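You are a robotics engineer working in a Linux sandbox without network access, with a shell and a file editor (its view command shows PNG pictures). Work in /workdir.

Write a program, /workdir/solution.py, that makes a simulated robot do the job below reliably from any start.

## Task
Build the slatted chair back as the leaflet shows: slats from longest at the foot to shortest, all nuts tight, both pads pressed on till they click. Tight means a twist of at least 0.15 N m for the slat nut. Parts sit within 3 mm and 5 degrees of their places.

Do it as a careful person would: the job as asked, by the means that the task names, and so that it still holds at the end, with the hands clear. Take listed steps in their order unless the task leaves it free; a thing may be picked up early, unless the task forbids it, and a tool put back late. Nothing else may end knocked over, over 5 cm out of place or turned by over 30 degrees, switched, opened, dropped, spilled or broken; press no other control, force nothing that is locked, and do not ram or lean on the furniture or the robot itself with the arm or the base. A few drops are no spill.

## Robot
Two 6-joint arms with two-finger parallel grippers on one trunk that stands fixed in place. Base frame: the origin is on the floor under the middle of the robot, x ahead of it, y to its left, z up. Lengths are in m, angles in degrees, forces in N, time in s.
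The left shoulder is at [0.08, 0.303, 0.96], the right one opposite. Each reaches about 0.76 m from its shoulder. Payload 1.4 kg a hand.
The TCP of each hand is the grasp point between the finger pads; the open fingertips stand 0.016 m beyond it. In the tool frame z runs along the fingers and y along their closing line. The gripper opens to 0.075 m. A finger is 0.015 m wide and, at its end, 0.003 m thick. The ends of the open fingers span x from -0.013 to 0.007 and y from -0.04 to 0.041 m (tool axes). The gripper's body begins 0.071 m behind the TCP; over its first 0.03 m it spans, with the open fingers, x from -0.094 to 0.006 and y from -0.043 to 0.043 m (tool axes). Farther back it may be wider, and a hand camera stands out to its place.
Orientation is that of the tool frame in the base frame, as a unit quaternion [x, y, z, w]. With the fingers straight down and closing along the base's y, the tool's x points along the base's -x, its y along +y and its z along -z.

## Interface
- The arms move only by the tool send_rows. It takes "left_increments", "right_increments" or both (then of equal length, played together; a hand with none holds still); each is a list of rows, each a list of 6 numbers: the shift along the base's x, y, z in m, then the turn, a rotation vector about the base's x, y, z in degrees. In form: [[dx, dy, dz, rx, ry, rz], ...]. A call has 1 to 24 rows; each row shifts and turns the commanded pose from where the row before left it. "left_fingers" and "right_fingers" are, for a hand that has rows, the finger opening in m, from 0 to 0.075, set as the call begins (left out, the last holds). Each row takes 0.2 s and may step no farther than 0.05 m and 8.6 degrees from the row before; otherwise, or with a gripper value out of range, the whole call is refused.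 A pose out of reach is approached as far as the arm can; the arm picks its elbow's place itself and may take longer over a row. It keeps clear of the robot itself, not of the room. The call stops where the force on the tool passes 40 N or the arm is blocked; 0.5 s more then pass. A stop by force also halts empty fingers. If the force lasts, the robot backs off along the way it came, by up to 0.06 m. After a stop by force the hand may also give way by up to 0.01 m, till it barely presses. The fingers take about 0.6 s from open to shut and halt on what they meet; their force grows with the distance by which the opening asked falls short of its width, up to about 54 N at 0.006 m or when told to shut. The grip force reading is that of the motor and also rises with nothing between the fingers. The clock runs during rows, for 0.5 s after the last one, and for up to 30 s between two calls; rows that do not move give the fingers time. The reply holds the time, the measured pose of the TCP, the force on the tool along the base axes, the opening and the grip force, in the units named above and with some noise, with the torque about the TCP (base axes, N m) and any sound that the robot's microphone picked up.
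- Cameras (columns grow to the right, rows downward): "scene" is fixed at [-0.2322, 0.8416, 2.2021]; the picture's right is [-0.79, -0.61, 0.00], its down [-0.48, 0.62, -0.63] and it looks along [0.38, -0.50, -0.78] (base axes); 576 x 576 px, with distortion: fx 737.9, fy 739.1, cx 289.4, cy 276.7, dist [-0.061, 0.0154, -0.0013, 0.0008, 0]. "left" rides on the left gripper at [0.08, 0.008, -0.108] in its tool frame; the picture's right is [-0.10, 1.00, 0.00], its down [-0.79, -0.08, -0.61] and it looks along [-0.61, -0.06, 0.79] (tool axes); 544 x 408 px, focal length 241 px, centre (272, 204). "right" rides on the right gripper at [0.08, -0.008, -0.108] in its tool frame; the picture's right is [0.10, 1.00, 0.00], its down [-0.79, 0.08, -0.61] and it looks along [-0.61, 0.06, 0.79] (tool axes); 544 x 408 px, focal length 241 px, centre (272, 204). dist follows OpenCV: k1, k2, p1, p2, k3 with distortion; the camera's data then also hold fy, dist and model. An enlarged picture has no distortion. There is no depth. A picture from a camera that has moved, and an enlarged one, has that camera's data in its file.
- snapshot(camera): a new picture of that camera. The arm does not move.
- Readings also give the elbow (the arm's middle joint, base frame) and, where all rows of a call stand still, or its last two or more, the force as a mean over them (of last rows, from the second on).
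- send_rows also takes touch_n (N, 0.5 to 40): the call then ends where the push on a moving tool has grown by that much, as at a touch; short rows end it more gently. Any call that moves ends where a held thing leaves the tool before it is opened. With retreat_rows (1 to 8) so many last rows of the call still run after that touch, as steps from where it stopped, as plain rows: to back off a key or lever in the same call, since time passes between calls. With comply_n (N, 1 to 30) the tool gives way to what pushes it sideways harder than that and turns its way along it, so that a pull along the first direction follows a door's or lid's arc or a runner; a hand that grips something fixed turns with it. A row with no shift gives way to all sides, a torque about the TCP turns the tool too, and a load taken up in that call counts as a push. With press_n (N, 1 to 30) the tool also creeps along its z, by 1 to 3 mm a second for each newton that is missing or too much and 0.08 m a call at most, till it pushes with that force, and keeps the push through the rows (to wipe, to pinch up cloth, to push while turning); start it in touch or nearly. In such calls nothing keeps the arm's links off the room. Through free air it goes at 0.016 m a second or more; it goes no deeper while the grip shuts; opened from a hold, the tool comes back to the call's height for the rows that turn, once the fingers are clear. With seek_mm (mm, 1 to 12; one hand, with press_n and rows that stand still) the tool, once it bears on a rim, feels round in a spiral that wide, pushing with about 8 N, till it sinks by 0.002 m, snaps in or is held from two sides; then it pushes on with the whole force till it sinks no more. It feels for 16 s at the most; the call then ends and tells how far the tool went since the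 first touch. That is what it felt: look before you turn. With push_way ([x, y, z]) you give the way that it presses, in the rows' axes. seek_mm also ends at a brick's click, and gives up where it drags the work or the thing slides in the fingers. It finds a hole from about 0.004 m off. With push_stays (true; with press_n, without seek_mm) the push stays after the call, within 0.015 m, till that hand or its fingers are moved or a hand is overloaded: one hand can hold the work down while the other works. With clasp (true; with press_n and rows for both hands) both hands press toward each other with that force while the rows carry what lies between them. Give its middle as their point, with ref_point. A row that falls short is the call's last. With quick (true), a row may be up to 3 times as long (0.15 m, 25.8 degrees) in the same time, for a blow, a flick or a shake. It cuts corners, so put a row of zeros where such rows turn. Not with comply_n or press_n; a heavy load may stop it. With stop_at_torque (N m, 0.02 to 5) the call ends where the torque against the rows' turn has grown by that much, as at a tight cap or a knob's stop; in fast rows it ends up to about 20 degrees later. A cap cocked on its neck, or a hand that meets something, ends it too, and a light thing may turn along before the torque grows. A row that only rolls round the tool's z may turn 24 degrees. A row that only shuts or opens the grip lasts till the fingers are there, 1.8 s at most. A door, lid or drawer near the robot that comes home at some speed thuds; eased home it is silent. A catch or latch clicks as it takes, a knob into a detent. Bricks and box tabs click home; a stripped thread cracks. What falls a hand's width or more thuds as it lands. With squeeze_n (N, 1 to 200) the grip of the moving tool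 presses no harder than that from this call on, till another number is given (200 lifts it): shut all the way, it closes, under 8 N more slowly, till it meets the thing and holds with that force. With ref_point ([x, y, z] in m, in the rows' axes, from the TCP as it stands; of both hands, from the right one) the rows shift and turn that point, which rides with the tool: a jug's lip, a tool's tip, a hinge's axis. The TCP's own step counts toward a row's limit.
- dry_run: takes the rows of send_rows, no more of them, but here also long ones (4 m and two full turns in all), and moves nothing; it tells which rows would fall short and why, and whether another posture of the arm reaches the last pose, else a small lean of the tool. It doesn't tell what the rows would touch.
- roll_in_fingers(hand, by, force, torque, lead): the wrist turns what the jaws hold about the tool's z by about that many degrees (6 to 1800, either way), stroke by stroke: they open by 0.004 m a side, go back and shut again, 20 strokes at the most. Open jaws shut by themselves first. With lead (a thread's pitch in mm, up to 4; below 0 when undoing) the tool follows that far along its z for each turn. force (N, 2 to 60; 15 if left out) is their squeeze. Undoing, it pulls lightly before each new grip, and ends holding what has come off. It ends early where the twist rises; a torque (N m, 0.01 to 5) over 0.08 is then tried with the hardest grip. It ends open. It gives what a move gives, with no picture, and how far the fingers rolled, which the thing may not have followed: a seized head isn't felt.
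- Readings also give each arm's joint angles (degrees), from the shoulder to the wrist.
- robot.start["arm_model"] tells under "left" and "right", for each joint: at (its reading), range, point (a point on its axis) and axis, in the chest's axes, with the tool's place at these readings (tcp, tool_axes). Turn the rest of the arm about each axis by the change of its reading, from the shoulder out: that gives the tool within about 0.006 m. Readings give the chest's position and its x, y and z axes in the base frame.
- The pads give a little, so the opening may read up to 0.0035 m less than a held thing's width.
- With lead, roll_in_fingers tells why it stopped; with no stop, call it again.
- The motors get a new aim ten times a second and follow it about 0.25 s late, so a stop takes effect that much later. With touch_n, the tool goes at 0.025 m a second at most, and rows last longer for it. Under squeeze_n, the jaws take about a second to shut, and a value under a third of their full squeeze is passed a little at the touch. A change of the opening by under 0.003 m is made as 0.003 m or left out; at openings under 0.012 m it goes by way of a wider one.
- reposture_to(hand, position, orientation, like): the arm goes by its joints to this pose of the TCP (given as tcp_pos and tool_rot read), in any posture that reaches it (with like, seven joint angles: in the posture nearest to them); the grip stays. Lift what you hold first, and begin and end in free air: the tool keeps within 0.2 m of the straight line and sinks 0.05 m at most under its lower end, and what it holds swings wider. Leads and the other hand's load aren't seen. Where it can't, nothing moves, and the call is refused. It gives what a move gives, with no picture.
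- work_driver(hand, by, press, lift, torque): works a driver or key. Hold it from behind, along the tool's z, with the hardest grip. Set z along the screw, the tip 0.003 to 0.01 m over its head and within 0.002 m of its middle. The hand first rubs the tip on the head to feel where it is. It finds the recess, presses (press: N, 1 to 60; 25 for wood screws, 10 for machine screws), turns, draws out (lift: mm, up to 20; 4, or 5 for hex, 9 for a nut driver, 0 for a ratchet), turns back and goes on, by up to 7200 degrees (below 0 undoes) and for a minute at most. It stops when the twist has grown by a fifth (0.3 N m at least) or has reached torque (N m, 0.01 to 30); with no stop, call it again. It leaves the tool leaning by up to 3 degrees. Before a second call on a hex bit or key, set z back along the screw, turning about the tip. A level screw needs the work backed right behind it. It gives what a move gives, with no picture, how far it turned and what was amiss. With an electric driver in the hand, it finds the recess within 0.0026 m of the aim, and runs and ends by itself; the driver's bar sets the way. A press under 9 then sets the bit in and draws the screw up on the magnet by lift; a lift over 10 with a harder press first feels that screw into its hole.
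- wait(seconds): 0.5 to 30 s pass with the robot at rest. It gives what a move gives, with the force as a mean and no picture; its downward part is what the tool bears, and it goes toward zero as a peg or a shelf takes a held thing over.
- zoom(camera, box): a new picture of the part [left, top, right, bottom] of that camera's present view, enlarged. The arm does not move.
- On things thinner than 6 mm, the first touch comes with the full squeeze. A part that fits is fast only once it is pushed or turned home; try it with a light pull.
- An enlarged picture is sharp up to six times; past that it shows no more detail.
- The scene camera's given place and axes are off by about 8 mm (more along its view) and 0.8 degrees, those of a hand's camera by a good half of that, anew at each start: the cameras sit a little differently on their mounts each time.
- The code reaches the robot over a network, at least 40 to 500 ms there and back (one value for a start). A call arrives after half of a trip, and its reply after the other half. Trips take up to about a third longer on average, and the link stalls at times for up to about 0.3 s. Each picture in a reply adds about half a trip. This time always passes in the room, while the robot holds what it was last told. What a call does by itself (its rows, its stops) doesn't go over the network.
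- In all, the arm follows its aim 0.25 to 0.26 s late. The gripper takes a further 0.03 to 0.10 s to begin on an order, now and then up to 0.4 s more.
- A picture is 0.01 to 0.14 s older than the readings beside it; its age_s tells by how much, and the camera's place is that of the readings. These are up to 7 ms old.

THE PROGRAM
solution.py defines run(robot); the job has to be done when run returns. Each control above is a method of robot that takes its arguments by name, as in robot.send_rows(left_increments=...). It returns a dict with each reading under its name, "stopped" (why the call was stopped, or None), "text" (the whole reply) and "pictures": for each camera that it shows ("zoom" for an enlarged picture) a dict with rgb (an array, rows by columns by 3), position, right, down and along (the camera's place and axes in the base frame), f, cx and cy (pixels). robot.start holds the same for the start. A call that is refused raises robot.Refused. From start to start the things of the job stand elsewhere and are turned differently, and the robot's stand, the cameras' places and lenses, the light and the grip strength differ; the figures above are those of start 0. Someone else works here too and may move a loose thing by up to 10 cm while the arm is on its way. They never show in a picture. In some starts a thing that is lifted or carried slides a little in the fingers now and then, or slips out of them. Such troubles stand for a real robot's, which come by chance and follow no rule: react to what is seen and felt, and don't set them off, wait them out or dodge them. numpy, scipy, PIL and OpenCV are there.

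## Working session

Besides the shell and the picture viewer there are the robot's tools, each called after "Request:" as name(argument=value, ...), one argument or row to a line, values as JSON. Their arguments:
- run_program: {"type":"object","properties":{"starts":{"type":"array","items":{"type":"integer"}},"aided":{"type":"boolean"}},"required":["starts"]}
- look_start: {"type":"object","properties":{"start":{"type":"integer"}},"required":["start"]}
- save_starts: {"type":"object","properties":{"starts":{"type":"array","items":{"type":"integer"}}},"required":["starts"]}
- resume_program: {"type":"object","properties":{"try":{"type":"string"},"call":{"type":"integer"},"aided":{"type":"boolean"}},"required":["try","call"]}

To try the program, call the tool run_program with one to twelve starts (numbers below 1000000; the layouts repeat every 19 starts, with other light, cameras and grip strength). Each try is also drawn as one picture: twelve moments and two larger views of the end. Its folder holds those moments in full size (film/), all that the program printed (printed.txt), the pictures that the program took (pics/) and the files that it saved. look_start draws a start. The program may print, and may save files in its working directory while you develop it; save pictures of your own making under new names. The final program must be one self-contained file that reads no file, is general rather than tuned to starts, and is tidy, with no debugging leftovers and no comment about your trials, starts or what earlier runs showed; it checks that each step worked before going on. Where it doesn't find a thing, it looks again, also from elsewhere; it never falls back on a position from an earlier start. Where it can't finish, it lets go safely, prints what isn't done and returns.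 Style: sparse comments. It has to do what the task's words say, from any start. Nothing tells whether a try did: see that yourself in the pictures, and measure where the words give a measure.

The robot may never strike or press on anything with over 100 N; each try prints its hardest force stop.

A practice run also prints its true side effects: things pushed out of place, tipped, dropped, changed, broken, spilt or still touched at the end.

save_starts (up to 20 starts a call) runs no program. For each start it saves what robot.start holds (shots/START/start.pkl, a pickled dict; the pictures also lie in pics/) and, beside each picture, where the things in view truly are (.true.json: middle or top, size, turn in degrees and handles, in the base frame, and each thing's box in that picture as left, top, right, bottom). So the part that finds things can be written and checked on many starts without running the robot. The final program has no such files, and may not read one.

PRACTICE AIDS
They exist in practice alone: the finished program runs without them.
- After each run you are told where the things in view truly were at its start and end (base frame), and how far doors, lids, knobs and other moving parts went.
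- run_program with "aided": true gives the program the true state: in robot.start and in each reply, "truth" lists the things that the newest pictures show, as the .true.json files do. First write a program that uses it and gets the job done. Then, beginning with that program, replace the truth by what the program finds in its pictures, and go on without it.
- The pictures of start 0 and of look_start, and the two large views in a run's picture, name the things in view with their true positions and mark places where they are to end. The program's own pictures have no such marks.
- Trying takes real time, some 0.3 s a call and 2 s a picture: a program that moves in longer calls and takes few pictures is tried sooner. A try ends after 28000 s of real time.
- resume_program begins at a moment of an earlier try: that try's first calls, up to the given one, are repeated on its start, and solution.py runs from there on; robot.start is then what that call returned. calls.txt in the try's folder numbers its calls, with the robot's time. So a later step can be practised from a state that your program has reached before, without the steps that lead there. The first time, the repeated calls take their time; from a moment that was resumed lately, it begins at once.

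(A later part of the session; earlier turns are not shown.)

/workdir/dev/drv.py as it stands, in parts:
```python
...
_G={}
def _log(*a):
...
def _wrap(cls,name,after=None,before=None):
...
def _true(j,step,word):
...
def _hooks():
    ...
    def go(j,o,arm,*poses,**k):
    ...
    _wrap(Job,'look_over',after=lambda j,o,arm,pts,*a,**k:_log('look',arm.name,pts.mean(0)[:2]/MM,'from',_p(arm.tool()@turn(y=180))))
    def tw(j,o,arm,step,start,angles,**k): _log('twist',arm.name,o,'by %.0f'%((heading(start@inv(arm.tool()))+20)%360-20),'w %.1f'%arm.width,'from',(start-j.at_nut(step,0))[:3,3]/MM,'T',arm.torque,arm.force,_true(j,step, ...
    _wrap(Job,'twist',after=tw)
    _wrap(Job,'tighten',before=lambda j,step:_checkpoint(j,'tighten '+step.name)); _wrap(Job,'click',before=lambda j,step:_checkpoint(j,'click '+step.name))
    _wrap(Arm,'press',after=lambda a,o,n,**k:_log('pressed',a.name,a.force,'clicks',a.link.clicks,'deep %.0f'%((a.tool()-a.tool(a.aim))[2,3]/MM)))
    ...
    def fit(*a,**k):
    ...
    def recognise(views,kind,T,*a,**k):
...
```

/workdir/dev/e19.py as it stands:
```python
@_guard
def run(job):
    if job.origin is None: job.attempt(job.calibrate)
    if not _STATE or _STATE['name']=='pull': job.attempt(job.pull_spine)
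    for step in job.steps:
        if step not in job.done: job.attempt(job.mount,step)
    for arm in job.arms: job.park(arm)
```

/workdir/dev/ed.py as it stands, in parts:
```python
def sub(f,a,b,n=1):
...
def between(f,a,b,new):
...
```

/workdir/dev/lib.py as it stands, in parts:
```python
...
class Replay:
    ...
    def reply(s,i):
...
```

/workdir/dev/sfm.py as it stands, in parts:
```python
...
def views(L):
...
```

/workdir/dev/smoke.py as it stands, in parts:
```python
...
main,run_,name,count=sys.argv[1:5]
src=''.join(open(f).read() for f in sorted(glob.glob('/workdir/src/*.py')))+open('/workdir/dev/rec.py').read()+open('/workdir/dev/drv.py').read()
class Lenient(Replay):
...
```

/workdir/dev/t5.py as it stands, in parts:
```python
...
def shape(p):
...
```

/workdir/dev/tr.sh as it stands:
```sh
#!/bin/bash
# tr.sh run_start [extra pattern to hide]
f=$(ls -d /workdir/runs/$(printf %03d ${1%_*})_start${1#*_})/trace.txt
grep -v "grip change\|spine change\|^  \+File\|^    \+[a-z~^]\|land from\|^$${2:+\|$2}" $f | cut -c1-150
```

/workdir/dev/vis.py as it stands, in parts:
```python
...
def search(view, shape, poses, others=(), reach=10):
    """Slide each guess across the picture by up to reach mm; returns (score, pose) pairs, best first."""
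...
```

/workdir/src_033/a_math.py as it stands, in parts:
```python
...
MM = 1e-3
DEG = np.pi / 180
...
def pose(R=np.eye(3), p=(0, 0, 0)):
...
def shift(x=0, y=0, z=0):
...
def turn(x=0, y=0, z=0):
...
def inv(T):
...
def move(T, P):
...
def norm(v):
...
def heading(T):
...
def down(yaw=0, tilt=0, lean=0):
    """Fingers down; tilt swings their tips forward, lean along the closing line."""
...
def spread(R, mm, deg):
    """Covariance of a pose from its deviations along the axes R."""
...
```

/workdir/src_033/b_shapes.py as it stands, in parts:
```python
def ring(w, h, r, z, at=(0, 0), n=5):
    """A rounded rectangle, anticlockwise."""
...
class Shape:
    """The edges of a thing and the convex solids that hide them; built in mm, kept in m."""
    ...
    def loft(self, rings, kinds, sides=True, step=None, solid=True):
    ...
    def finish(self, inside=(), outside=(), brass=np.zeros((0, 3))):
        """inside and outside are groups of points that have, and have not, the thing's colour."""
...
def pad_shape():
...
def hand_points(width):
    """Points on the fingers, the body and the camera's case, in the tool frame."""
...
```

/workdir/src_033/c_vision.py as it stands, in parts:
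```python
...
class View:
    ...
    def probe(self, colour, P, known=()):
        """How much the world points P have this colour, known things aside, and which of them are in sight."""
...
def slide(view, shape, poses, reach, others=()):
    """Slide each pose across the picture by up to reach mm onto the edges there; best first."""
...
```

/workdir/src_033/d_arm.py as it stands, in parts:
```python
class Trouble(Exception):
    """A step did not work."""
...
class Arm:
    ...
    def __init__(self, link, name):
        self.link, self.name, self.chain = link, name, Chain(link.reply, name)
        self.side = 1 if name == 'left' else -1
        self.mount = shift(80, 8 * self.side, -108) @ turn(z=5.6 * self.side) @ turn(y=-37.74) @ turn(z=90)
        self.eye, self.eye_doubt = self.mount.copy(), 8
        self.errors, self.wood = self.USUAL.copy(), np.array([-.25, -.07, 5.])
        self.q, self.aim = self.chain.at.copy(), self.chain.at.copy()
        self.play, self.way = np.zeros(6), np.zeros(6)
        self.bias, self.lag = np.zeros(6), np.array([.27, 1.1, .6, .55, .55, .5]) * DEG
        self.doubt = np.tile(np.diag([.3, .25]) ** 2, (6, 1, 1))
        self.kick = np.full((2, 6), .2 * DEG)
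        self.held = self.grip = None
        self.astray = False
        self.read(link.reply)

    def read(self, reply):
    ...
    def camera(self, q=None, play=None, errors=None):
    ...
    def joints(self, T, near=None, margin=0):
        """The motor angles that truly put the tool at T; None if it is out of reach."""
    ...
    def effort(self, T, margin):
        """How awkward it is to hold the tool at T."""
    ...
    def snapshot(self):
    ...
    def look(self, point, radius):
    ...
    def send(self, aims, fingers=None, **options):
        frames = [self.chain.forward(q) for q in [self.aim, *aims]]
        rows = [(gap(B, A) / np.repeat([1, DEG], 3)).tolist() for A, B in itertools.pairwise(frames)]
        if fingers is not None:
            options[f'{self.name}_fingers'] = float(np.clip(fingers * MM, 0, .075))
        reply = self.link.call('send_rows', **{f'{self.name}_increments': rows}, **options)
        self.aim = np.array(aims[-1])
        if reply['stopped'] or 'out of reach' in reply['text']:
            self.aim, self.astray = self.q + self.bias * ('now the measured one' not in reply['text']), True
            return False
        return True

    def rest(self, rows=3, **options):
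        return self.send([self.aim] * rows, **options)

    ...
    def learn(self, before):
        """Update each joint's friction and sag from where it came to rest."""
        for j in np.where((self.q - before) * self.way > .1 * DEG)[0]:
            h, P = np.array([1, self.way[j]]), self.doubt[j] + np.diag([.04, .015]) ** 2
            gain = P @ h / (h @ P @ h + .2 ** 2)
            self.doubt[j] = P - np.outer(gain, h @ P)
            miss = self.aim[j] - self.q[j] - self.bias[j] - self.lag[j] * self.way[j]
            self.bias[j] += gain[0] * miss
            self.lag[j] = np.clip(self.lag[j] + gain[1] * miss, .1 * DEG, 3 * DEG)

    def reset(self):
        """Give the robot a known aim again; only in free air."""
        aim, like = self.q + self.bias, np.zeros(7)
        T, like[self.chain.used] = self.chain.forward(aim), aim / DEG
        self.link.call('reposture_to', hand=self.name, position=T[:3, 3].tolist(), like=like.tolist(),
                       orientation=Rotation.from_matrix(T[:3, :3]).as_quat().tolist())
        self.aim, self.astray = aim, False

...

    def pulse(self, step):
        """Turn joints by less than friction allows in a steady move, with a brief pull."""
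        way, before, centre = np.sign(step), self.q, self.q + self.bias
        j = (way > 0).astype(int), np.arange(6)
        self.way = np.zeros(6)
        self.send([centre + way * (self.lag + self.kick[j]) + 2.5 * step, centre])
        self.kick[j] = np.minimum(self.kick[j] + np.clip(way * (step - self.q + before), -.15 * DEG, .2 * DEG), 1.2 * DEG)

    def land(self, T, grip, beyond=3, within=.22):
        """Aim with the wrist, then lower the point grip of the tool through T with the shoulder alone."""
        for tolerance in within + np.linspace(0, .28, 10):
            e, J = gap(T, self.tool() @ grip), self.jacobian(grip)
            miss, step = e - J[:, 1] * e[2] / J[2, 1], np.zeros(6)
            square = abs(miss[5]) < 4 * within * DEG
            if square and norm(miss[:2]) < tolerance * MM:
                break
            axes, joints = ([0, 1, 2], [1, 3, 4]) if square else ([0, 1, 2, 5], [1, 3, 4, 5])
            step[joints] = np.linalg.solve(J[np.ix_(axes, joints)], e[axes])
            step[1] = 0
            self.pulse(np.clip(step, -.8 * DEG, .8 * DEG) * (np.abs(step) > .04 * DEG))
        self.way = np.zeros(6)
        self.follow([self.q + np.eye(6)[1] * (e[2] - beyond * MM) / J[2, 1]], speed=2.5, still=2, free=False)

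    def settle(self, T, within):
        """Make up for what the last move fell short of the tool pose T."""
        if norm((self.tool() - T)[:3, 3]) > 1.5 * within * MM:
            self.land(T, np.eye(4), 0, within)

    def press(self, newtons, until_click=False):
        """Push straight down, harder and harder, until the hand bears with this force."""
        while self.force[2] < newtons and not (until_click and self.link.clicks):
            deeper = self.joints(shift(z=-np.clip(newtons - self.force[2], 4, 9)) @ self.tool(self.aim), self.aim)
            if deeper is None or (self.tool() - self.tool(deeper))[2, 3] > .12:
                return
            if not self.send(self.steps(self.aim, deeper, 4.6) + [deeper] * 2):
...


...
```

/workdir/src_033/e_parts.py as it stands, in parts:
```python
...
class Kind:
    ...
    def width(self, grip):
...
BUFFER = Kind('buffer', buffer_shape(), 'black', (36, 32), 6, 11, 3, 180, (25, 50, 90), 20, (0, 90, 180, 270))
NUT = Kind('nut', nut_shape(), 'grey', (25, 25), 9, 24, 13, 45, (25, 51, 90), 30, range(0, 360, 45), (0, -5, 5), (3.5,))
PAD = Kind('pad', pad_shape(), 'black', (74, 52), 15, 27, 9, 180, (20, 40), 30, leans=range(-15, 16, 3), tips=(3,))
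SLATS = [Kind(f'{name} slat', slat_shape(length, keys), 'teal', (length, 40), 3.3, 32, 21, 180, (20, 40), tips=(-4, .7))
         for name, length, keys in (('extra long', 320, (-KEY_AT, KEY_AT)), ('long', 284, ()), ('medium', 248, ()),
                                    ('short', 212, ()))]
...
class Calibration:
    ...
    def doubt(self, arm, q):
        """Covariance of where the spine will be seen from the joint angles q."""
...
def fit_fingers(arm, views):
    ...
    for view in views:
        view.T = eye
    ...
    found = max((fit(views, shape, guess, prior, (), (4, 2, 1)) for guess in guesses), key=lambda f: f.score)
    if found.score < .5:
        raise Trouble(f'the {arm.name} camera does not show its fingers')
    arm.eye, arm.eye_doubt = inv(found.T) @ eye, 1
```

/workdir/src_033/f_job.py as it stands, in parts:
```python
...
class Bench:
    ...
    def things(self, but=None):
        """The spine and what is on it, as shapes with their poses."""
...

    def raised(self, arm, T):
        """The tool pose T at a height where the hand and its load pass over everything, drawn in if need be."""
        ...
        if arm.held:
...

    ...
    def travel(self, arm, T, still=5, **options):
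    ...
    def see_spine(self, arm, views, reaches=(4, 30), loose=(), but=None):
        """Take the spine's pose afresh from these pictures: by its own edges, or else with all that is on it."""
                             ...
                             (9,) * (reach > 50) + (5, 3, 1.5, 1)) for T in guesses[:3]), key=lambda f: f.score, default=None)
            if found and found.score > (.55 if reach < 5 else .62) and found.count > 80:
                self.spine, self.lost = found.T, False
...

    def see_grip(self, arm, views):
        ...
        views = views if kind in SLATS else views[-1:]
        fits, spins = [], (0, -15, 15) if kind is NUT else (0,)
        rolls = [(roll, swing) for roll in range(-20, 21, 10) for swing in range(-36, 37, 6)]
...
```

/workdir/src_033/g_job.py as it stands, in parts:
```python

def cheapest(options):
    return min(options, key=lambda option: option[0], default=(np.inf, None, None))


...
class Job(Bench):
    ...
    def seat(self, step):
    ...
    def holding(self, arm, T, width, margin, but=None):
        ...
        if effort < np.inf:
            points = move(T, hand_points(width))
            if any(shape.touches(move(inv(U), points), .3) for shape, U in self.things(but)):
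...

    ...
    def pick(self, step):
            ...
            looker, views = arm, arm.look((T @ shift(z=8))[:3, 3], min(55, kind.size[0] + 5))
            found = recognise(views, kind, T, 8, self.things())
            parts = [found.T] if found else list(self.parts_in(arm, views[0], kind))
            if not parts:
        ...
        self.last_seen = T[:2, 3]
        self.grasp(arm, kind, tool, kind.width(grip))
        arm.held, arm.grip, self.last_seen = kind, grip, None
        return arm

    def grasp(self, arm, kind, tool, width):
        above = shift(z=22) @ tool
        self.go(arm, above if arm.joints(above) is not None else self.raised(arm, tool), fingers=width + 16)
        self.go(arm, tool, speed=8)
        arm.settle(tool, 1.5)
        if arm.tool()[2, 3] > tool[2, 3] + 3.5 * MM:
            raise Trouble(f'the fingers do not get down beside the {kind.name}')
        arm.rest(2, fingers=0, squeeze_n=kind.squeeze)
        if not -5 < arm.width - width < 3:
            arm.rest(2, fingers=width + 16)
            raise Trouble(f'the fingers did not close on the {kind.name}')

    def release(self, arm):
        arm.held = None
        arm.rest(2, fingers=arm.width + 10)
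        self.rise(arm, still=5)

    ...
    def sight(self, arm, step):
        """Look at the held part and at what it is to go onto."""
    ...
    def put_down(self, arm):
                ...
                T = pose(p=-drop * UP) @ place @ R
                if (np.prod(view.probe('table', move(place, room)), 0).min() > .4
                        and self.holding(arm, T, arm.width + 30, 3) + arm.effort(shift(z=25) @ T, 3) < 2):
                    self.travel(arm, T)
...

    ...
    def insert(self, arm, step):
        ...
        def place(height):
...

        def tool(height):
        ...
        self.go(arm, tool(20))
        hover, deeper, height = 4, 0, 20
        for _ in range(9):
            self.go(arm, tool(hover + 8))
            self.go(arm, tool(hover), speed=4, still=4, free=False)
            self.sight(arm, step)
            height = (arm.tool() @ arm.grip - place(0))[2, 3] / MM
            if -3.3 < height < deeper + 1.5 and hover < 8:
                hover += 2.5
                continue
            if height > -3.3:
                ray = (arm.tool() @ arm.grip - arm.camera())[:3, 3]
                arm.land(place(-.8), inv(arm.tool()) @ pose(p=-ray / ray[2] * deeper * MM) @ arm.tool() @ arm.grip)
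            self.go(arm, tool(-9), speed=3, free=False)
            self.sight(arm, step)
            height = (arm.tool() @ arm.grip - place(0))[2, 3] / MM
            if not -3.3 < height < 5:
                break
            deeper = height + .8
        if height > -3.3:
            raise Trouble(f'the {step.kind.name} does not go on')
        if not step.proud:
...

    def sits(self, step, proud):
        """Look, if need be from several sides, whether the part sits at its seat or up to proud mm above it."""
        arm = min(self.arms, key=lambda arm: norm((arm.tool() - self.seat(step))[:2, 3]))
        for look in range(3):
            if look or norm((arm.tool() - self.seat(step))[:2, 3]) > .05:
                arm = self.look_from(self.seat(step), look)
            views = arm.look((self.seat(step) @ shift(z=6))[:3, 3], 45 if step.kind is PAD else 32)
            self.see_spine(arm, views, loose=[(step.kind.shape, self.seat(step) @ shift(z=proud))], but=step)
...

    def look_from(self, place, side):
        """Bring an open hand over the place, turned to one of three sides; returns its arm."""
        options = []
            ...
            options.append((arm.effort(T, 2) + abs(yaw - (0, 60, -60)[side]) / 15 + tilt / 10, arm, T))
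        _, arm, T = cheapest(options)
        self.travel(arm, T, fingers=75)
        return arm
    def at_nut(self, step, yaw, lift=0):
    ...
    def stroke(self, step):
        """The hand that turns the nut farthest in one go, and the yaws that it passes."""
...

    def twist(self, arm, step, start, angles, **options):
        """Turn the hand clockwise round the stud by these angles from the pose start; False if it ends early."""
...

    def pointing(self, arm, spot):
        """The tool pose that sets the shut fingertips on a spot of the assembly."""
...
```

```bash
cd /workdir; cat > tmp/ed1.py <<'E'
exec(open('/workdir/dev/ed.py').read())
between('b_shapes.py',"def pad_shape():","    return s.finish([np.vstack([ring(58",'''def pad_shape():
    s = Shape(2.5)
    s.loft([ring(69 - 2 * inset, 49 - 2 * inset, 15 - inset, z) for inset, z in ((1, 0), (0, 1), (0, 12.5))],
           [s.OUTLINE, s.OUTLINE, s.NONE])
    dome = [(10.3 * (1 - np.cos(a)), 18.5 + 10.5 * np.sin(a)) for a in np.radians([0, 25, 50, 70, 90])]
    s.loft([ring(73.6 - 2 * inset, 52.5 - 2 * inset, 17.3 - .95 * inset, z) for inset, z in [(.5, 12.5), (0, 15.2)] + dome],
           [s.CREASE] + [s.OUTLINE] * 6)
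''')
E
cat dev/ed.py; dev/tr.sh 33_3 | grep -n "short slat" | head -20; dev/tr.sh 33_3 | sed -n '/===== short slat/,$p' | head -90 | cut -c1-140
```

```text
def sub(f,a,b,n=1):
    f='/workdir/'+f; s=open(f).read(); assert s.count(a)==n,(f,a,s.count(a)); open(f,'w').write(s.replace(a,b))
def between(f,a,b,new):
    f='/workdir/'+f; s=open(f).read(); assert s.count(a)==1,(f,a,s.count(a)); i=s.index(a); j=s.index(b,i) if b else len(s); open(f,'w').write(s[:i]+new+s[j:])
154: 351  606.1 ===== short slat
157: 356  618.1 recognise short slat 0.82 n 436 [462.05 237.1  764.52] yaw 0.4 slope 0.5 moved [-0.95 -0.9   1.01  0.52  0.17  0.37]
159: 359  624.7 recognise short slat 0.83 n 296 [464.16 237.94 764.44] yaw 0.2 slope 0.4 moved [ 2.11  0.84 -0.08 -0.53  0.21 -0.14]
166: 377  657.8 recognise short slat 0.85 n 252 [332.84  95.41 752.09] yaw -0.0 slope 0.1 moved [ 0.19  0.35 -2.67 -0.16 -0.58 -0.1 ]
168: 377  657.8 TROUBLE in pick : there is no way to take the short slat
170: 379  661.3 ===== short slat
186: 414  762.2 TROUBLE in pick : no short slat is to be seen within reach
188: 416  766.3 ===== short slat
191: 421  776.9 recognise short slat 0.81 n 352 [330.43  94.37 753.7 ] yaw 0.0 slope 0.9 moved [-0.63 -4.9  -3.82  0.82  0.42  0.02]
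194: 424  782.2 recognise short slat 0.79 n 340 [330.01  94.42 753.41] yaw 0.2 slope 0.8 moved [ 1.03 -4.85 -4.11  0.79  0.29  0.22]
200: 433  808.0 recognise short slat 0.79 n 425 [329.72  95.16 755.35] yaw 0.2 slope 0.9 moved [ 1.93 -8.84 -8.17  0.92  0.21 -2.83]
202: 438  822.9 recognise short slat 0.86 n 257 [333.68  94.52 752.42] yaw -0.4 slope 0.2 moved [ 3.96 -0.64 -2.92 -0.94  0.02 -0.62]
204: 438  822.9 TROUBLE in pick : there is no way to take the short slat
206: 440  826.6 ===== short slat
223: 481  948.0 TROUBLE in pick : no short slat is to be seen within reach
225: 483  952.0 ===== short slat
228: 488  962.6 recognise short slat 0.81 n 354 [329.88  94.45 753.36] yaw 0.0 slope 0.8 moved [-0.85 -5.02 -4.16  0.74  0.33 -2.99]
231: 491  968.4 recognise short slat 0.79 n 337 [329.61  94.56 753.11] yaw 0.2 slope 0.9 moved [ 0.72 -4.9  -4.4   0.81  0.29 -2.8 ]
237: 500  994.2 recognise short slat 0.79 n 404 [329.76  95.37 755.04] yaw 0.3 slope 0.9 moved [ 1.76 -7.63 -8.48  0.86  0.15  0.27]
239: 506 1010.0 recognise short slat 0.85 n 258 [332.57  95.05 752.42] yaw -0.2 slope 0.3 moved [ 2.81 -0.32 -2.62 -0.91  0.16 -0.49]
 351  606.1 ===== short slat
 353  611.7 look left [464.54 261.89] from [300.96 268.04 969.44] yaw 0.2 slope 20.8
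 355  618.1 look left [480.11 228.21] from [478.18 222.92 913.92] yaw -89.4 slope 0.3
 356  618.1 recognise short slat 0.82 n 436 [462.05 237.1  764.52] yaw 0.4 slope 0.5 moved [-0.95 -0.9   1.01  0.52  0.17  0.37]
 356  618.1 plan [462.05 237.1  764.52] yaw 0.4 slope 0.5 cost 7.8 ('left', 'tool yaw 0 tilt 0 lean 1')
 359  624.7 recognise short slat 0.83 n 296 [464.16 237.94 764.44] yaw 0.2 slope 0.4 moved [ 2.11  0.84 -0.08 -0.53  0.21 -0.14]
 359  624.7 plan [464.16 237.94 764.44] yaw 0.2 slope 0.4 cost 7.7 ('left', 'tool yaw 0 tilt 0 lean -0')
 362  630.8 grasp left miss [ 1.78 -0.52  0.31  0.19 -0.09  0.05] width 39.199999999999996
 365  632.9 relay left [-161.    0.   10.] yaw 90.0 slope 0.0
 368  636.8 sight: part at [ -0.18 313.08  29.77  -0.09   0.57]
 370  641.6 pushed: miss [-0.36  0.78  2.54  0.09  0.13  0.15] force [0.64 1.02 3.54]
 372  645.7 plan [332.65  95.06 754.77] yaw 0.1 slope 0.7 cost 1.4 ('right', 'tool yaw 0 tilt 0 lean 0')
 377  657.8 recognise short slat 0.85 n 252 [332.84  95.41 752.09] yaw -0.0 slope 0.1 moved [ 0.19  0.35 -2.67 -0.16 -0.58 -0.1 ]
 377  657.8 plan [332.84  95.41 752.09] yaw -0.0 slope 0.1 cost inf None
 377  657.8 TROUBLE in pick : there is no way to take the short slat
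 377  657.8 recover
 379  661.3 ===== short slat
 383  672.4 look left [464.54 261.89] from [299.34 268.62 964.37] yaw 0.4 slope 20.6
 385  679.0 look left [394.54 201.89] from [ 254.15  254.43 1015.37] yaw -89.6 slope 0.7
 387  684.9 look left [564.54 201.89] from [ 364.14  215.71 1011.35] yaw -0.8 slope 19.4
 389  691.3 look left [347.62 118.27] from [342.95 204.18 962.67] yaw -90.0 slope 19.4
 391  696.0 look left [341.18  66.65] from [277.7  127.15 963.42] yaw -44.8 slope 19.9
 394  704.2 look left [394.54 381.89] from [ 361.86  256.25 1011.07] yaw 90.9 slope 21.5
 396  710.5 look left [564.54 381.89] from [ 364.02  361.56 1012.83] yaw 0.1 slope 19.9
 398  716.3 look left [394.54  21.89] from [ 319.43  179.41 1010.91] yaw -89.5 slope 19.9
 400  722.6 look left [564.54  21.89] from [ 371.8    99.12 1010.26] yaw 1.4 slope 20.9
 404  736.6 look right [ 394.54 -158.11] from [ 293.84 -208.16 1012.77] yaw 89.5 slope 7.4
 406  743.2 look right [ 564.54 -158.11] from [ 362.26 -223.24 1013.73] yaw -0.8 slope 21.4
 408  747.6 look right [ 394.54 -338.11] from [ 263.29 -346.36  913.52] yaw -1.6 slope 21.6
 410  751.8 look right [ 564.54 -338.11] from [ 362.15 -339.94 1011.01] yaw -0.4 slope 19.7
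 412  757.6 look right [ 394.54 -518.11] from [ 274.39 -367.6  1013.75] yaw -91.1 slope 22.0
 414  762.2 look right [ 564.54 -518.11] from [ 439.84 -379.95 1008.94] yaw -91.8 slope 21.5
 414  762.2 TROUBLE in pick : no short slat is to be seen within reach
 414  762.2 recover
 416  766.3 ===== short slat
 418  770.6 look left [464.54 261.89] from [297.79 267.93 964.33] yaw 0.1 slope 20.4
 420  776.9 look left [325. 103.] from [319.82  88.9  912.07] yaw -89.9 slope 0.2
 421  776.9 recognise short slat 0.81 n 352 [330.43  94.37 753.7 ] yaw 0.0 slope 0.9 moved [-0.63 -4.9  -3.82  0.82  0.42  0.02]
 421  776.9 plan [330.43  94.37 753.7 ] yaw 0.0 slope 0.9 cost inf None
 423  782.2 look left [394.54 201.89] from [ 275.68  240.56 1015.45] yaw -90.4 slope 8.6
 424  782.2 recognise short slat 0.79 n 340 [330.01  94.42 753.41] yaw 0.2 slope 0.8 moved [ 1.03 -4.85 -4.11  0.79  0.29  0.22]
 424  782.2 plan [330.01  94.42 753.41] yaw 0.2 slope 0.8 cost inf None
 426  788.8 look left [564.54 201.89] from [ 365.47  216.93 1011.74] yaw -0.3 slope 19.8
 428  795.6 look left [394.54 381.89] from [ 363.01  258.99 1010.48] yaw 91.4 slope 21.5
 430  802.1 look left [564.54 381.89] from [ 364.53  362.77 1010.17] yaw 0.3 slope 19.5
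 432  808.0 look left [394.54  21.89] from [ 320.27  178.98 1011.03] yaw -89.7 slope 19.7
 433  808.0 recognise short slat 0.79 n 425 [329.72  95.16 755.35] yaw 0.2 slope 0.9 moved [ 1.93 -8.84 -8.17  0.92  0.21 -2.83]
 433  808.0 plan [329.72  95.16 755.35] yaw 0.2 slope 0.9 cost 2.0 ('right', 'tool yaw 0 tilt 0 lean 1')
 438  822.9 recognise short slat 0.86 n 257 [333.68  94.52 752.42] yaw -0.4 slope 0.2 moved [ 3.96 -0.64 -2.92 -0.94  0.02 -0.62]
 438  822.9 plan [333.68  94.52 752.42] yaw -0.4 slope 0.2 cost inf None
 438  822.9 TROUBLE in pick : there is no way to take the short slat
 438  822.9 recover
 440  826.6 ===== short slat
 444  837.5 look left [464.54 261.89] from [298.86 266.8  961.84] yaw 0.2 slope 20.1
 446  844.1 look left [394.54 201.89] from [ 254.26  253.7  1013.95] yaw -89.7 slope 0.3
 448  850.3 look left [564.54 201.89] from [ 364.2   215.89 1011.78] yaw -0.6 slope 19.8
 450  854.7 look left [345.58  64.22] from [282.06 122.87 961.41] yaw -44.4 slope 19.5
 453  862.8 look left [394.54 381.89] from [ 363.    255.17 1012.43] yaw 90.7 slope 21.3
 455  869.2 look left [564.54 381.89] from [ 363.7   362.89 1011.39] yaw 0.2 slope 19.5
 457  875.2 look left [343.55 120.73] from [265.36  77.7  961.67] yaw 46.7 slope 21.2
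 460  884.4 look left [394.54  21.89] from [ 315.96  176.57 1012.51] yaw -90.1 slope 19.5
 462  890.8 look left [564.54  21.89] from [ 376.08  100.13 1011.94] yaw 1.6 slope 21.6
 466  904.5 look right [ 394.54 -158.11] from [ 292.03 -208.35 1010.49] yaw 89.7 slope 7.5
 470  918.6 look left [412.22 107.53] from [ 310.7   103.69 1010.87] yaw 0.2 slope 20.2
 473  929.2 look right [ 564.54 -158.11] from [ 363.48 -224.8  1013.78] yaw -1.6 slope 21.2
 475  933.6 look right [ 394.54 -338.11] from [ 264.46 -345.34  914.4 ] yaw -1.1 slope 21.6
 477  937.6 look right [ 564.54 -338.11] from [ 364.1  -340.27 1011.06] yaw -0.3 slope 19.9
 479  943.5 look right [ 394.54 -518.11] from [ 272.34 -367.1  1014.01] yaw -91.3 slope 21.8
 481  948.0 look right [ 564.54 -518.11] from [ 439.25 -377.92 1009.58] yaw -91.7 slope 21.5
 481  948.0 TROUBLE in pick : no short slat is to be seen within reach
 481  948.0 recover
 483  952.0 ===== short slat
 485  956.4 look left [464.54 261.89] from [299.36 269.81 967.31] yaw 0.4 slope 20.2
 487  962.6 look left [327.93  99.26] from [322.68 101.18 962.93] yaw -89.6 slope 0.2
 488  962.6 recognise short slat 0.81 n 354 [329.88  94.45 753.36] yaw 0.0 slope 0.8 moved [-0.85 -5.02 -4.16  0.74  0.33 -2.99]
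 488  962.6 plan [329.88  94.45 753.36] yaw 0.0 slope 0.8 cost inf None
 490  968.4 look left [394.54 201.89] from [ 277.18  238.65 1014.3 ] yaw -90.4 slope 8.0
 491  968.4 recognise short slat 0.79 n 337 [329.61  94.56 753.11] yaw 0.2 slope 0.9 moved [ 0.72 -4.9  -4.4   0.81  0.29 -2.8 ]
 491  968.4 plan [329.61  94.56 753.11] yaw 0.2 slope 0.9 cost inf None
 493  975.0 look left [564.54 201.89] from [ 365.68  219.33 1012.8 ] yaw -0.1 slope 19.7
 495  981.8 look left [394.54 381.89] from [ 361.97  259.46 1010.82] yaw 91.3 slope 21.3
 497  988.5 look left [564.54 381.89] from [ 363.78  362.87 1010.27] yaw 0.1 slope 19.6
 499  994.2 look left [394.54  21.89] from [ 319.68  179.5  1011.4 ] yaw -89.6 slope 19.9
 500  994.2 recognise short slat 0.79 n 404 [329.76  95.37 755.04] yaw 0.3 slope 0.9 moved [ 1.76 -7.63 -8.48  0.86  0.15  0.27]
 500  994.2 plan [329.76  95.37 755.04] yaw 0.3 slope 0.9 cost 3.7 ('right', 'tool yaw 0 tilt -8 lean 1')
 506 1010.0 recognise short slat 0.85 n 258 [332.57  95.05 752.42] yaw -0.2 slope 0.3 moved [ 2.81 -0.32 -2.62 -0.91  0.16 -0.49]
 506 1010.0 plan [332.57  95.05 752.42] yaw -0.2 slope 0.3 cost inf None
 506 1010.0 TROUBLE in pick : there is no way to take the short slat
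 506 1010.0 recover
 508 1013.5 ===== short slat
```

```bash
cd /workdir; cat > tmp/ed1.py <<'E'
exec(open('/workdir/dev/ed.py').read())
B,C,D,P,F,G=('src/'+n+'.py' for n in 'b_shapes c_vision d_arm e_parts f_job g_job'.split())
between(B,"def pad_shape():","    return s.finish([np.vstack([ring(58",'''def pad_shape():
    s = Shape(2.5)
    s.loft([ring(69 - 2 * inset, 49 - 2 * inset, 15 - inset, z) for inset, z in ((1, 0), (0, 1), (0, 12.5))],
           [s.OUTLINE, s.OUTLINE, s.NONE])
    dome = [(10.3 * (1 - np.cos(a)), 18.5 + 10.5 * np.sin(a)) for a in np.radians([0, 25, 50, 70, 90])]
    s.loft([ring(73.6 - 2 * inset, 52.5 - 2 * inset, 17.3 - .95 * inset, z) for inset, z in [(.5, 12.5), (0, 15.2)] + dome],
           [s.CREASE] + [s.OUTLINE] * 6)
''')
# aims
sub(D,"        self.astray = False\n        self.read","        self.astray = True\n        self.read")
between(D,"        self.aim = np.array(aims[-1])\n","    def rest(",'''        arrived = not reply['stopped'] and 'out of reach' not in reply['text']
        self.aim = np.array(aims[-1]) if arrived else self.q + self.bias
        self.astray |= not arrived
        if 'now the measured one' in reply['text']:
            for arm in self.link.arms:
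                arm.aim, arm.astray = arm.q, True
        return arrived

''')
between(D,"            gain = P @ h / (h @ P @ h + .2 ** 2)\n","    def reset(",'''            miss, variance = self.aim[j] - self.q[j] - self.bias[j] - self.lag[j] * self.way[j], h @ P @ h + .2 ** 2
            gain = P @ h / variance * ((miss / DEG) ** 2 < 9 * variance)
            self.doubt[j] = P - np.outer(gain, h @ P)
            self.bias[j] = np.clip(self.bias[j] + gain[0] * miss, -.45 * DEG, .45 * DEG)
            self.lag[j] = np.clip(self.lag[j] + gain[1] * miss, .1 * DEG, 3 * DEG)

''')
sub(D,"def pulse(self, step):","def pulse(self, step, start):")
sub(D,"way, before, centre = np.sign(step), self.q, self.q + self.bias","way, before, centre = np.sign(step), self.q, np.r_[start[:3], self.q[3:]] + self.bias")
sub(D,"        for tolerance in within + np.linspace(0, .28, 10):\n","        start = self.q\n        for tolerance in within + np.linspace(0, .28, 10):\n")
sub(D,"            if square and norm(miss[:2]) < tolerance * MM:\n","            if (square and norm(miss[:2]) < tolerance * MM) or np.abs(self.q - start)[3:5].max() > 3 * DEG:\n")
sub(D,"* (np.abs(step) > .04 * DEG))","* (np.abs(step) > .04 * DEG), start)")
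between(D,"        if norm((self.tool() - T)[:3, 3]) > 1.5","    def press(",'''        for slack in (1.5, 2.5):
            if norm((self.tool() - T)[:3, 3]) > slack * within * MM:
                self.land(T, np.eye(4), 0, within)

''')
# parts
sub(P,"tips=(-4, .7))","tips=(-4, .7, 2.5))")
# bench
sub(F,"    def raised(self, arm, T):",'''    def over_assembly(self, P):
        """Whether any of the world points P lies over the rectangle that the assembly spans."""
        corners = np.vstack([move(inv(self.spine) @ T, shape.P[::4])[:, :2] for shape, T in self.things()])
        P = move(inv(self.spine), P)[..., :2]
        return ((P > corners.min(0)) & (P < corners.max(0))).all(-1).any()

    def raised(self, arm, T):''')
sub(F,"if found and found.score > (.55 if reach < 5 else .62) and found.count > 80:","if found and found.count > 40 and found.score > (.7 if found.count < 80 else .55 if reach < 5 else .62):")
between(F,"        fits, spins = [], (0, -15, 15)","        if found.score < .5:\n            raise Trouble(f'the {kind.name} is not to be seen in",'''        spins, found = (0, -15, 15) if kind is NUT else (0,), None
        slips = [np.eye(4)] + [shift(x, 0, z) for x in (-4, 4) for z in (-5, 5) if kind is PAD]
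        swings = [shift(z=8) @ turn(roll, swing) @ shift(z=-8) for roll in range(-20, 21, 10) for swing in range(-36, 37, 6)]
        for reach, ways, sway in ((8, slips, (2, 1.5 if kind is PAD else 8)), (22, swings, (6, 8))):
            prior = spread(tool, np.array([4, .8, 4]), np.array([*sway, 10 if kind is NUT else 1.5]))
            guesses = [tool @ way @ arm.grip @ turn(z=spin) for way in ways for spin in spins]
            guesses = guesses * (ways is slips) + slide(views[-1], kind.shape, guesses, reach)[:reach // 5]
            best = max((fit(views, kind.shape, guess, prior, self.things(), (4, 2.5, 1.5, 1)) for guess in guesses or [found.T]),
                       key=lambda f: f.score)
            found = best if not found or best.score > found.score + .03 else found
            if found.score > (.76 if kind is PAD else .68):
                break
''')
# job
sub(G,"points = move(T, hand_points(width))","points = move(shift(z=1.5) @ T, hand_points(width))")
sub(G,"""            found = recognise(views, kind, T, 8, self.things())
            parts =""","""            if self.over_assembly(T[:3, 3]):
                with contextlib.suppress(Trouble):
                    self.see_spine(arm, views[:1], (4,), [(kind.shape, T)])
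            found = recognise(views, kind, T, 8, self.things())
            parts =""")
sub(G,"""        self.grasp(arm, kind, tool, kind.width(grip))
        arm.held, arm.grip, self.last_seen = kind, grip, None
""","""        miss = self.grasp(arm, kind, tool, kind.width(grip))
        arm.held, arm.grip, self.last_seen = kind, pose(p=miss * [1, 0, 1]) @ grip, None
""")
between(G,"    def grasp(self","    def release(",'''    def grasp(self, arm, kind, tool, width):
        """Shut the fingers with the tool at this pose; returns by how much it missed it, in its own axes."""
        above = shift(z=22) @ tool
        self.go(arm, above if arm.joints(above) is not None else self.raised(arm, tool), fingers=width + 16)
        self.go(arm, tool, speed=8, free=False)
        arm.settle(tool, 1.5)
        miss = (inv(arm.tool()) @ tool)[:3, 3]
        if miss[2] > (3.5 if kind in SLATS else 5.5) * MM:
            raise Trouble(f'the fingers do not get down beside the {kind.name}')
        arm.rest(2, fingers=0, squeeze_n=kind.squeeze)
        if not -5 < arm.width - width < 3:
            arm.rest(2, fingers=width + 16)
            raise Trouble(f'the fingers did not close on the {kind.name}')
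        return miss

''')
sub(G,"""                if (np.prod(view.probe('table', move(place, room)), 0).min() > .4
""","""                if (np.prod(view.probe('table', move(place, room)), 0).min() > .4 and not self.over_assembly(move(place, room))
""")
between(G,"        hover, deeper, height = 4, 0, 20\n","        if height > -3.3:\n            raise",'''        hover, deeper, height = 4, 0, 20
        for tries in range(10):
            self.go(arm, tool(hover + 8))
            self.go(arm, tool(hover), speed=4, still=4, free=False)
            self.sight(arm, step)
            height = (arm.tool() @ arm.grip - place(0))[2, 3] / MM
            if -3.3 < height < deeper + 1.5 and hover < 8:
                hover += 2.5
                continue
            if height > -3.3:
                ray = (arm.tool() @ arm.grip - arm.camera())[:3, 3]
                aside = shift(*self.random.uniform(-.6, .6, 2) * (tries > 3))
                arm.land(aside @ place(-.8), inv(arm.tool()) @ pose(p=-ray / ray[2] * deeper * MM) @ arm.tool() @ arm.grip)
            self.go(arm, tool(-9), speed=3, free=False)
            self.sight(arm, step)
            height = (arm.tool() @ arm.grip - place(0))[2, 3] / MM
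            if not -3.3 < height < 5:
                break
            deeper += .7 * (height + 1.3 * (step.kind is BUFFER) - deeper)
''')
between(G,"        arm = min(self.arms, key=lambda arm: norm((arm.tool() - self.seat(step))[:2, 3]))\n        for look","            views = arm.look((self.seat(step) @ shift(z=6))",'''        for look in range(3):
            arm = self.look_from(self.seat(step), look)
''')
between(G,'        """Bring an open hand over the place, turned','        _, arm, T = cheapest(options)\n        self.travel(arm, T, fingers=75)','''        """Bring an open hand to where it sees the place aslant, from one of three sides; returns its arm."""
        options = []
        for arm, yaw, tilt in itertools.product(self.arms, range(-90, 91, 15), (0, 10, 20)):
            T = pose(p=[*place[:2, 3], self.table + .1]) @ down(yaw, tilt) @ shift(50 - 2.5 * tilt)
            far = 15 * norm((arm.tool() - T)[:2, 3])
            options.append((arm.effort(T, 2) + abs(yaw - (0, 60, -60)[side]) / 15 + tilt / 10 + far, arm, T))
''')
between(G,"    def twist(self","    def pointing(",'''    def twist(self, arm, step, sweep, care):
        """Turn the gripped nut in strides, short ones for the first care degrees and wherever it gets stiff.

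        Returns how far it went, up to sweep degrees, and the care that is left.
        """
        axis, start, ahead = pose(p=self.seat(step)[:3, 3]), arm.tool(), arm.aim - arm.q
        angle, q = 0, arm.q
        while angle < sweep:
            stride = min(4 if care > 0 else 12 if angle < 30 else 20, sweep - angle)
            angle, care = angle + stride, care - stride
            if (q := arm.joints(axis @ shift(z=-angle / 250) @ turn(z=-angle) @ inv(axis) @ start, q)) is None:
                break
            if not arm.send([q + ahead], quick=True) or arm.width < 21:
                raise Trouble('the fingers came off the nut')
            care = 50 if arm.torque > STIFF else care
            if arm.torque > TIGHT:
                break
        return angle, care

    def tighten(self, step):
        """Screw the nut down stroke by stroke, until it stalls and then does so again in a fresh grip."""
        (arm, yaws), care, stalled = self.stroke(step), 50 * bool(self.failures), False
        self.travel(arm, self.at_nut(step, yaws[0]), fingers=38)
        for _ in range(36):
            self.see_spine(arm, [arm.snapshot()])
            if (arm.tool() - self.at_nut(step, 0))[2, 3] > 25 * MM:
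                self.go(arm, self.at_nut(step, yaws[0], 14))
            self.go(arm, self.at_nut(step, yaws[0]), speed=6, free=False)
            arm.settle(self.at_nut(step, yaws[0]), 1)
            arm.rest(1, fingers=0, squeeze_n=32)
            if not 21 < arm.width < 28:
                raise Trouble('the fingers did not close on the nut')
            angle, care = self.twist(arm, step, yaws[0] - yaws[-1], care)
            if stalled and arm.torque > TIGHT and angle < 60:
                self.release(arm)
                if self.sits(step, 0):
                    return
                raise Trouble('the nut sticks above its seat')
            stalled = arm.torque > TIGHT
            back = [self.at_nut(step, yaws[0] - short, 11) for short in (min(25, angle / 2), 0)]
            self.go(arm, shift(z=11) @ arm.tool(), *back, fingers=38, wait=2, speed=110, still=4, quick=True, free=False)
        raise Trouble('the nut does not get tight')

''')
sub(G,"\n\ndef cheapest(options):","STIFF, TIGHT = .13, .3\n\n\ndef cheapest(options):")
sub('dev/drv.py',"""    def tw(j,o,arm,step,start,angles,**k): _log('twist',arm.name,o,'by %.0f'%((heading(start@inv(arm.tool()))+20)%360-20),'w %.1f'%arm.width,'from',(start-j.at_nut(step,0))[:3,3]/MM,'T',arm.torque,arm.force,_true(j,step,'nut'))
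    _wrap(Job,'twist',after=tw)
""","""    def tw0(j,arm,*a): _G.update(start=arm.tool(),tq=[])
    def tw(j,o,arm,step,sweep,care): _log('twist',arm.name,'by %.0f/%.0f'%((heading(_G['start']@inv(arm.tool()))+20)%360-20,o[0]),'w %.1f'%arm.width,'from',((_G['start']-j.at_nut(step,0))[:3,3]/MM).round(1),'T',' '.join(str(round(t*100)) for t in _G['tq']),arm.force.round(),_true(j,step,'nut'))
    _wrap(Job,'twist',before=tw0,after=tw)
    _wrap(Arm,'send',after=lambda a,o,*r,**k:_G.setdefault('tq',[]).append(a.torque))
""")
E
python3 tmp/ed1.py; cat > dev/nuts.py <<'E'
"""nuts.py run: one line per nut: per stroke '.' (quiet) or angle(peak torque)"""
import sys,glob,re
for d in sorted(glob.glob(f'/workdir/runs/{int(sys.argv[1]):03d}_*')):
    cur=None; out=[]
    for l in open(d+'/trace.txt'):
        if '=====' in l:
            name=l.split('===== ')[1].strip(); cur=name if 'nut' in name else None
            if cur and (not out or out[-1][0]!=cur): out.append([cur,''])
        if not cur: continue
        if 'TROUBLE' in l: out[-1][1]+=' !'
        m=re.search(r'twist (\w+) by (-?\d+)/(\d+) w (\S+) from .*? T ([-\d ]*) \[.*\[\((.*)\)\]',l)
        if m:
            T=max(map(int,m[5].split()),default=0)
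            if not out[-1][1]: out[-1][1]=m[1][0]
            out[-1][1]+= '.' if T<=13 else f' {m[2]}({T})'
            out[-1][2:]=[m[6].split('(')[-1]]
    for o in out: print(d.split('start')[1],o[0][-1],*o[1:])
E
python3 dev/build.py dev/e19.py; cat dev/smoke.py; head -3 src/g_job.py
```

```text
"""smoke.py main run checkpoint calls: runs the current code on logged replies (leniently matched) to catch exceptions"""
import sys,subprocess,shutil
exec(open('/workdir/dev/lib.py').read())
main,run_,name,count=sys.argv[1:5]
src=''.join(open(f).read() for f in sorted(glob.glob('/workdir/src/*.py')))+open('/workdir/dev/rec.py').read()+open('/workdir/dev/drv.py').read()
class Lenient(Replay):
    def __getattr__(s,name):
        def call(**k):
            s.left-=1
            n=next((i for i in range(s.n+1,len(s.L)) if s.L[i][0]==name and (name=='send_rows' or s.L[i][1].get('camera')==k.get('camera'))),None)
            if n is None or s.left<0: raise End('log ends')
            s.n=n; s.last=s.reply(n); return s.last
        return call
r=Lenient(run_); r.left=int(count)
if name!='-':
    st=[s for l in open(rundir(run_)+'/checkpoints.txt') for s in [eval(l,{'inf':1e999})] if s['name']==name][0]
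    r.n=st['n']; k=max(i for i in range(r.n+1) if 'left_tcp_pos' in r.L[i][2]); r.start=r.L[k][2]; src+=f'_STATE={st!r}\n'
src+=open(main).read(); os.chdir('/workdir/tmp'); open('trace.txt','w'); G={}
exec(compile(src,'program.py','exec'),G)
try: G['run'](r)
except End as e: print(e)
print(''.join(l[:140].rstrip()+'\n' for l in open('trace.txt') if 'change' not in l)[-int(sys.argv[5]) if len(sys.argv)>5 else -2500:])
STIFF, TIGHT = .13, .3
```

```bash
cd /workdir; timeout 200 python3 dev/smoke.py dev/e19.py 33_4 "tighten nut 1" 40 1200; timeout 200 python3 dev/smoke.py dev/e19.py 33_4 "pad 1" 60 1500;  timeout 200 python3 dev/smoke.py dev/e19.py 33_4 "buffer 1" 40 1500; python3 dev/build.py dev/e19.py 33_18 "nut 1"
```

```text
Trying again: the spine is not where it was.
log ends
 402  605.9 ===== nut 1
 497  610.7 TROUBLE in see_spine : the spine is not where it was
 497  610.7 recover
 880  845.8 look left [334.71  41.2 ] from [215.65 581.03 880.76] yaw 50.3 slope 0.3
 880  845.8 TROUBLE in see_spine : the spine is not where it was
 890 1645.0 look left [334.71  41.2 ] from [297.39  12.3  808.86] yaw -88.9 slope 9.7
 890 1645.0 TROUBLE in see_spine : the spine is not where it was
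 901 1665.2 look left [334.71  41.2 ] from [294.65   9.49 826.62] yaw -89.6 slope 0.4
 909 1680.3 look left [410.   0.] from [413.28 126.46 842.29] yaw 0.1 slope 3.5
 922 1685.6 look left [480.  40.] from [414.02 127.74 825.75] yaw 0.2 slope 3.9
 926 1701.2 look left [340.  40.] from [414.61 126.67 863.  ] yaw 0.4 slope 3.6
 938 1705.8 look left [ 410. -100.] from [218.28 580.46 879.21] yaw 51.0 slope 0.7
1013 1729.0 look left [410. 120.] from [412.36 130.74 840.58] yaw 0.0 slope 0.1

Trying again: the fingers did not close on the pad.
log ends
.99  5.16 -0.83 -0.49  0.37] force [-0.15 -0.12  1.82]
 875 1622.2 plan [294.37   7.06 784.45] yaw 90.5 slope 2.0 cost 0.4 ('left', 'tool yaw -89 tilt 0 lean -2')
 881 1637.3 recognise pad 0.81 n 220 [295.08  10.89 786.18] yaw 90.5 slope 0.7 moved [ 0.71  3.82  1.72  0.94 -1.15 -0.07]
 881 1637.3 plan [295.08  10.89 786.18] yaw 90.5 slope 0.7 cost 4.3 ('left', 'tool yaw -89 tilt 8 lean -1')
 883 1642.2 pushed: miss [ 1.59  1.12  4.61 -0.83 -0.27  0.25] force [-0.07 -0.01  0.82]
 883 1642.2 land from [ 1.59  1.12  4.61 -0.83 -0.27  0.25]
 885 1645.0 landed    [ 2.07  0.79  2.94 -1.59  0.47  0.59] pulses 1 [-0.98  1.14  0.81]
 887 1648.1 TROUBLE in grasp : the fingers did not close on the pad
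 887 1648.1 recover
 889 1654.2 ===== pad 1
 893 1662.9 look left [295.08  10.89] from [288.34  13.36 832.3 ] yaw -88.3 slope 8.6
 894 1662.9 recognise pad 0.77 n 142 [290.58  -4.37 780.37] yaw -87.7 slope 44.9 moved [  -5.42    1.63   25.55  -14.69  -66.29 -164.41]
 894 1662.9 plan [290.58  -4.37 780.37] yaw -87.7 slope 44.9 cost 7.2 ('right', 'tool yaw 89 tilt -16 lean 7')
 951 1669.8 TROUBLE in see_spine : the spine is not where it was
 951 1669.8 recognise pad none at [290.58  -4.37 780.37] yaw -87.7 slope 44.9 best 0.00
 954 1669.8 recognise pad none at [ 492.   -508.    754.82] yaw 30.0 slope 0.0 best 0.55
 960 1669.8 recognise pad none at [ 306.   -662.    754.82] yaw 165.0 slope 0.0 best 0.45
 964 1669.8 recognise pad none at [ 552.   -500.    754.82] yaw 120.0 slope 0.0 best 0.40

log ends
  71  163.1 ===== buffer 1
  75  174.7 look right [ 344.18 -288.55] from [ 230.87 -324.71 1020.09] yaw -0.8 slope 13.3
  76  174.7 recognise buffer 0.81 n 516 [ 275.38 -304.98  749.47] yaw 105.5 slope 0.1 moved [-0.62 -0.98  0.65 -0.02  0.15 15.54]
  76  174.7 plan [ 275.38 -304.98  749.47] yaw 105.5 slope 0.1 cost 1.4 ('right', 'tool yaw -74 tilt 15 lean -0')
  79  180.0 recognise buffer 0.82 n 516 [ 274.48 -304.41  748.34] yaw 105.7 slope 0.3 moved [-0.9   0.56 -1.13  0.29 -0.02  0.13]
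  79  180.0 plan [ 274.48 -304.41  748.34] yaw 105.7 slope 0.3 cost 1.3 ('right', 'tool yaw -74 tilt 15 lean -0')
  81  184.2 pushed: miss [-4.71  0.5  -0.84 -0.1   1.16  0.07] force [-0.62 -0.44  5.33]
  81  184.2 land from [-4.71  0.5  -0.84 -0.1   1.16  0.07]
  86  189.7 landed    [ 0.99  0.05 -0.46 -0.34 -0.23  0.14] pulses 4 [ 0.35  0.12 -1.3 ]
  87  192.3 grasp right miss [ 1.12  0.05 -0.33 -0.34 -0.27  0.13] width 30.4
  90  194.5 insert right
  94  201.9 sight: part at [ 2.43 -4.68 36.06 -0.04 -0.06]
  97  207.7 pushed: miss [ 1.36  1.04 -1.3   0.27 -0.18 -0.08] force [ 0.03 -0.52  0.71]
  99  207.7 sight: part at [1.64 1.23 0.19 3.46 0.03]
 101  211.8 pushed: miss [ 0.05 -0.65  1.74  0.19 -0.14 -0.11] force [-0.78 -1.25  0.55]
 103  211.8 sight: part at [ 0.   -0.29  8.86  0.16 -0.07]
 103  211.8 land from [ 0.   -0.29  9.66  0.16 -0.07  0.03]

resume 033_start18 call 363
```

Request:
resume_program(
  try="033_start18",
  call=363,
  aided=true,
)

```text
start 18: the program ran to its end; ended at 2208 s after 1330 calls; force stops 0; side effects: none; picture: runs/034_start18/film.png
truly, at the start (base frame, m): backrest spine middle [0.466, -0.001, 0.764], turned -90.0 degrees; rubber buffer middle [0.366, -0.258, 0.746], turned 112.0 degrees; extra long slat middle [0.466, 0.234, 0.778], turned -90.0 degrees; rubber buffer middle [0.449, -0.279, 0.755], turned 180.0 degrees; long slat middle [0.466, 0.444, 0.774], turned -90.0 degrees; rubber buffer middle [0.385, -0.365, 0.746], turned 61.0 degrees; medium slat middle [0.466, 0.374, 0.772], turned -90.0 degrees; rubber buffer middle [0.46, -0.393, 0.755], turned 135.0 degrees; short slat middle [0.466, 0.304, 0.769], turned -90.0 degrees; slat nut middle [0.529, -0.24, 0.762], turned -90.0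 degrees; slat nut middle [0.529, -0.304, 0.762], turned -90.0 degrees; slat nut middle [0.515, -0.358, 0.757], turned 72.0 degrees; slat nut middle [0.485, -0.455, 0.756], turned 89.0 degrees; lumbar pad middle [0.603, -0.276, 0.763], turned 0.0 degrees; lumbar pad middle [0.603, -0.396, 0.763], turned 0.0 degrees; slat board middle [0.466, 0.339, 0.753], turned -90.0 degrees
truly, at the end (base frame, m): backrest spine middle [0.345, -0.01, 0.764], turned -90.0 degrees; rubber buffer middle [0.346, 0.078, 0.762], turned 89.0 degrees; extra long slat middle [0.346, 0.078, 0.785], turned -91.0 degrees; rubber buffer middle [0.345, -0.161, 0.762], turned 89.0 degrees; long slat middle [0.345, -0.002, 0.781], turned -89.0 degrees; rubber buffer middle [0.346, -0.002, 0.762], turned 90.0 degrees; medium slat middle [0.346, -0.082, 0.779], turned -90.0 degrees; rubber buffer middle [0.346, -0.082, 0.762], turned 90.0 degrees; short slat middle [0.345, -0.162, 0.776], turned -91.0 degrees; slat nut middle [0.345, -0.002, 0.783], turned -43.0 degrees; slat nut middle [0.345, -0.082, 0.783], turned -45.0 degrees; slat nut middle [0.345, -0.162, 0.783], turned -98.0 degrees; slat nut middle [0.346, 0.078, 0.783], turned 135.0 degrees; lumbar pad middle [0.421, 0.077, 0.803], turned -91.0 degrees; lumbar pad middle [0.271, 0.08, 0.803], turned 89.0 degrees; slat board middle [0.466, 0.339, 0.753], turned -90.0 degrees
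Trying again: the right arm was stopped on its way.
Trying again: the nut does not go on.
Trying again: the fingers do not get down beside the pad.
Trying again: the fingers do not get down beside the pad.
```

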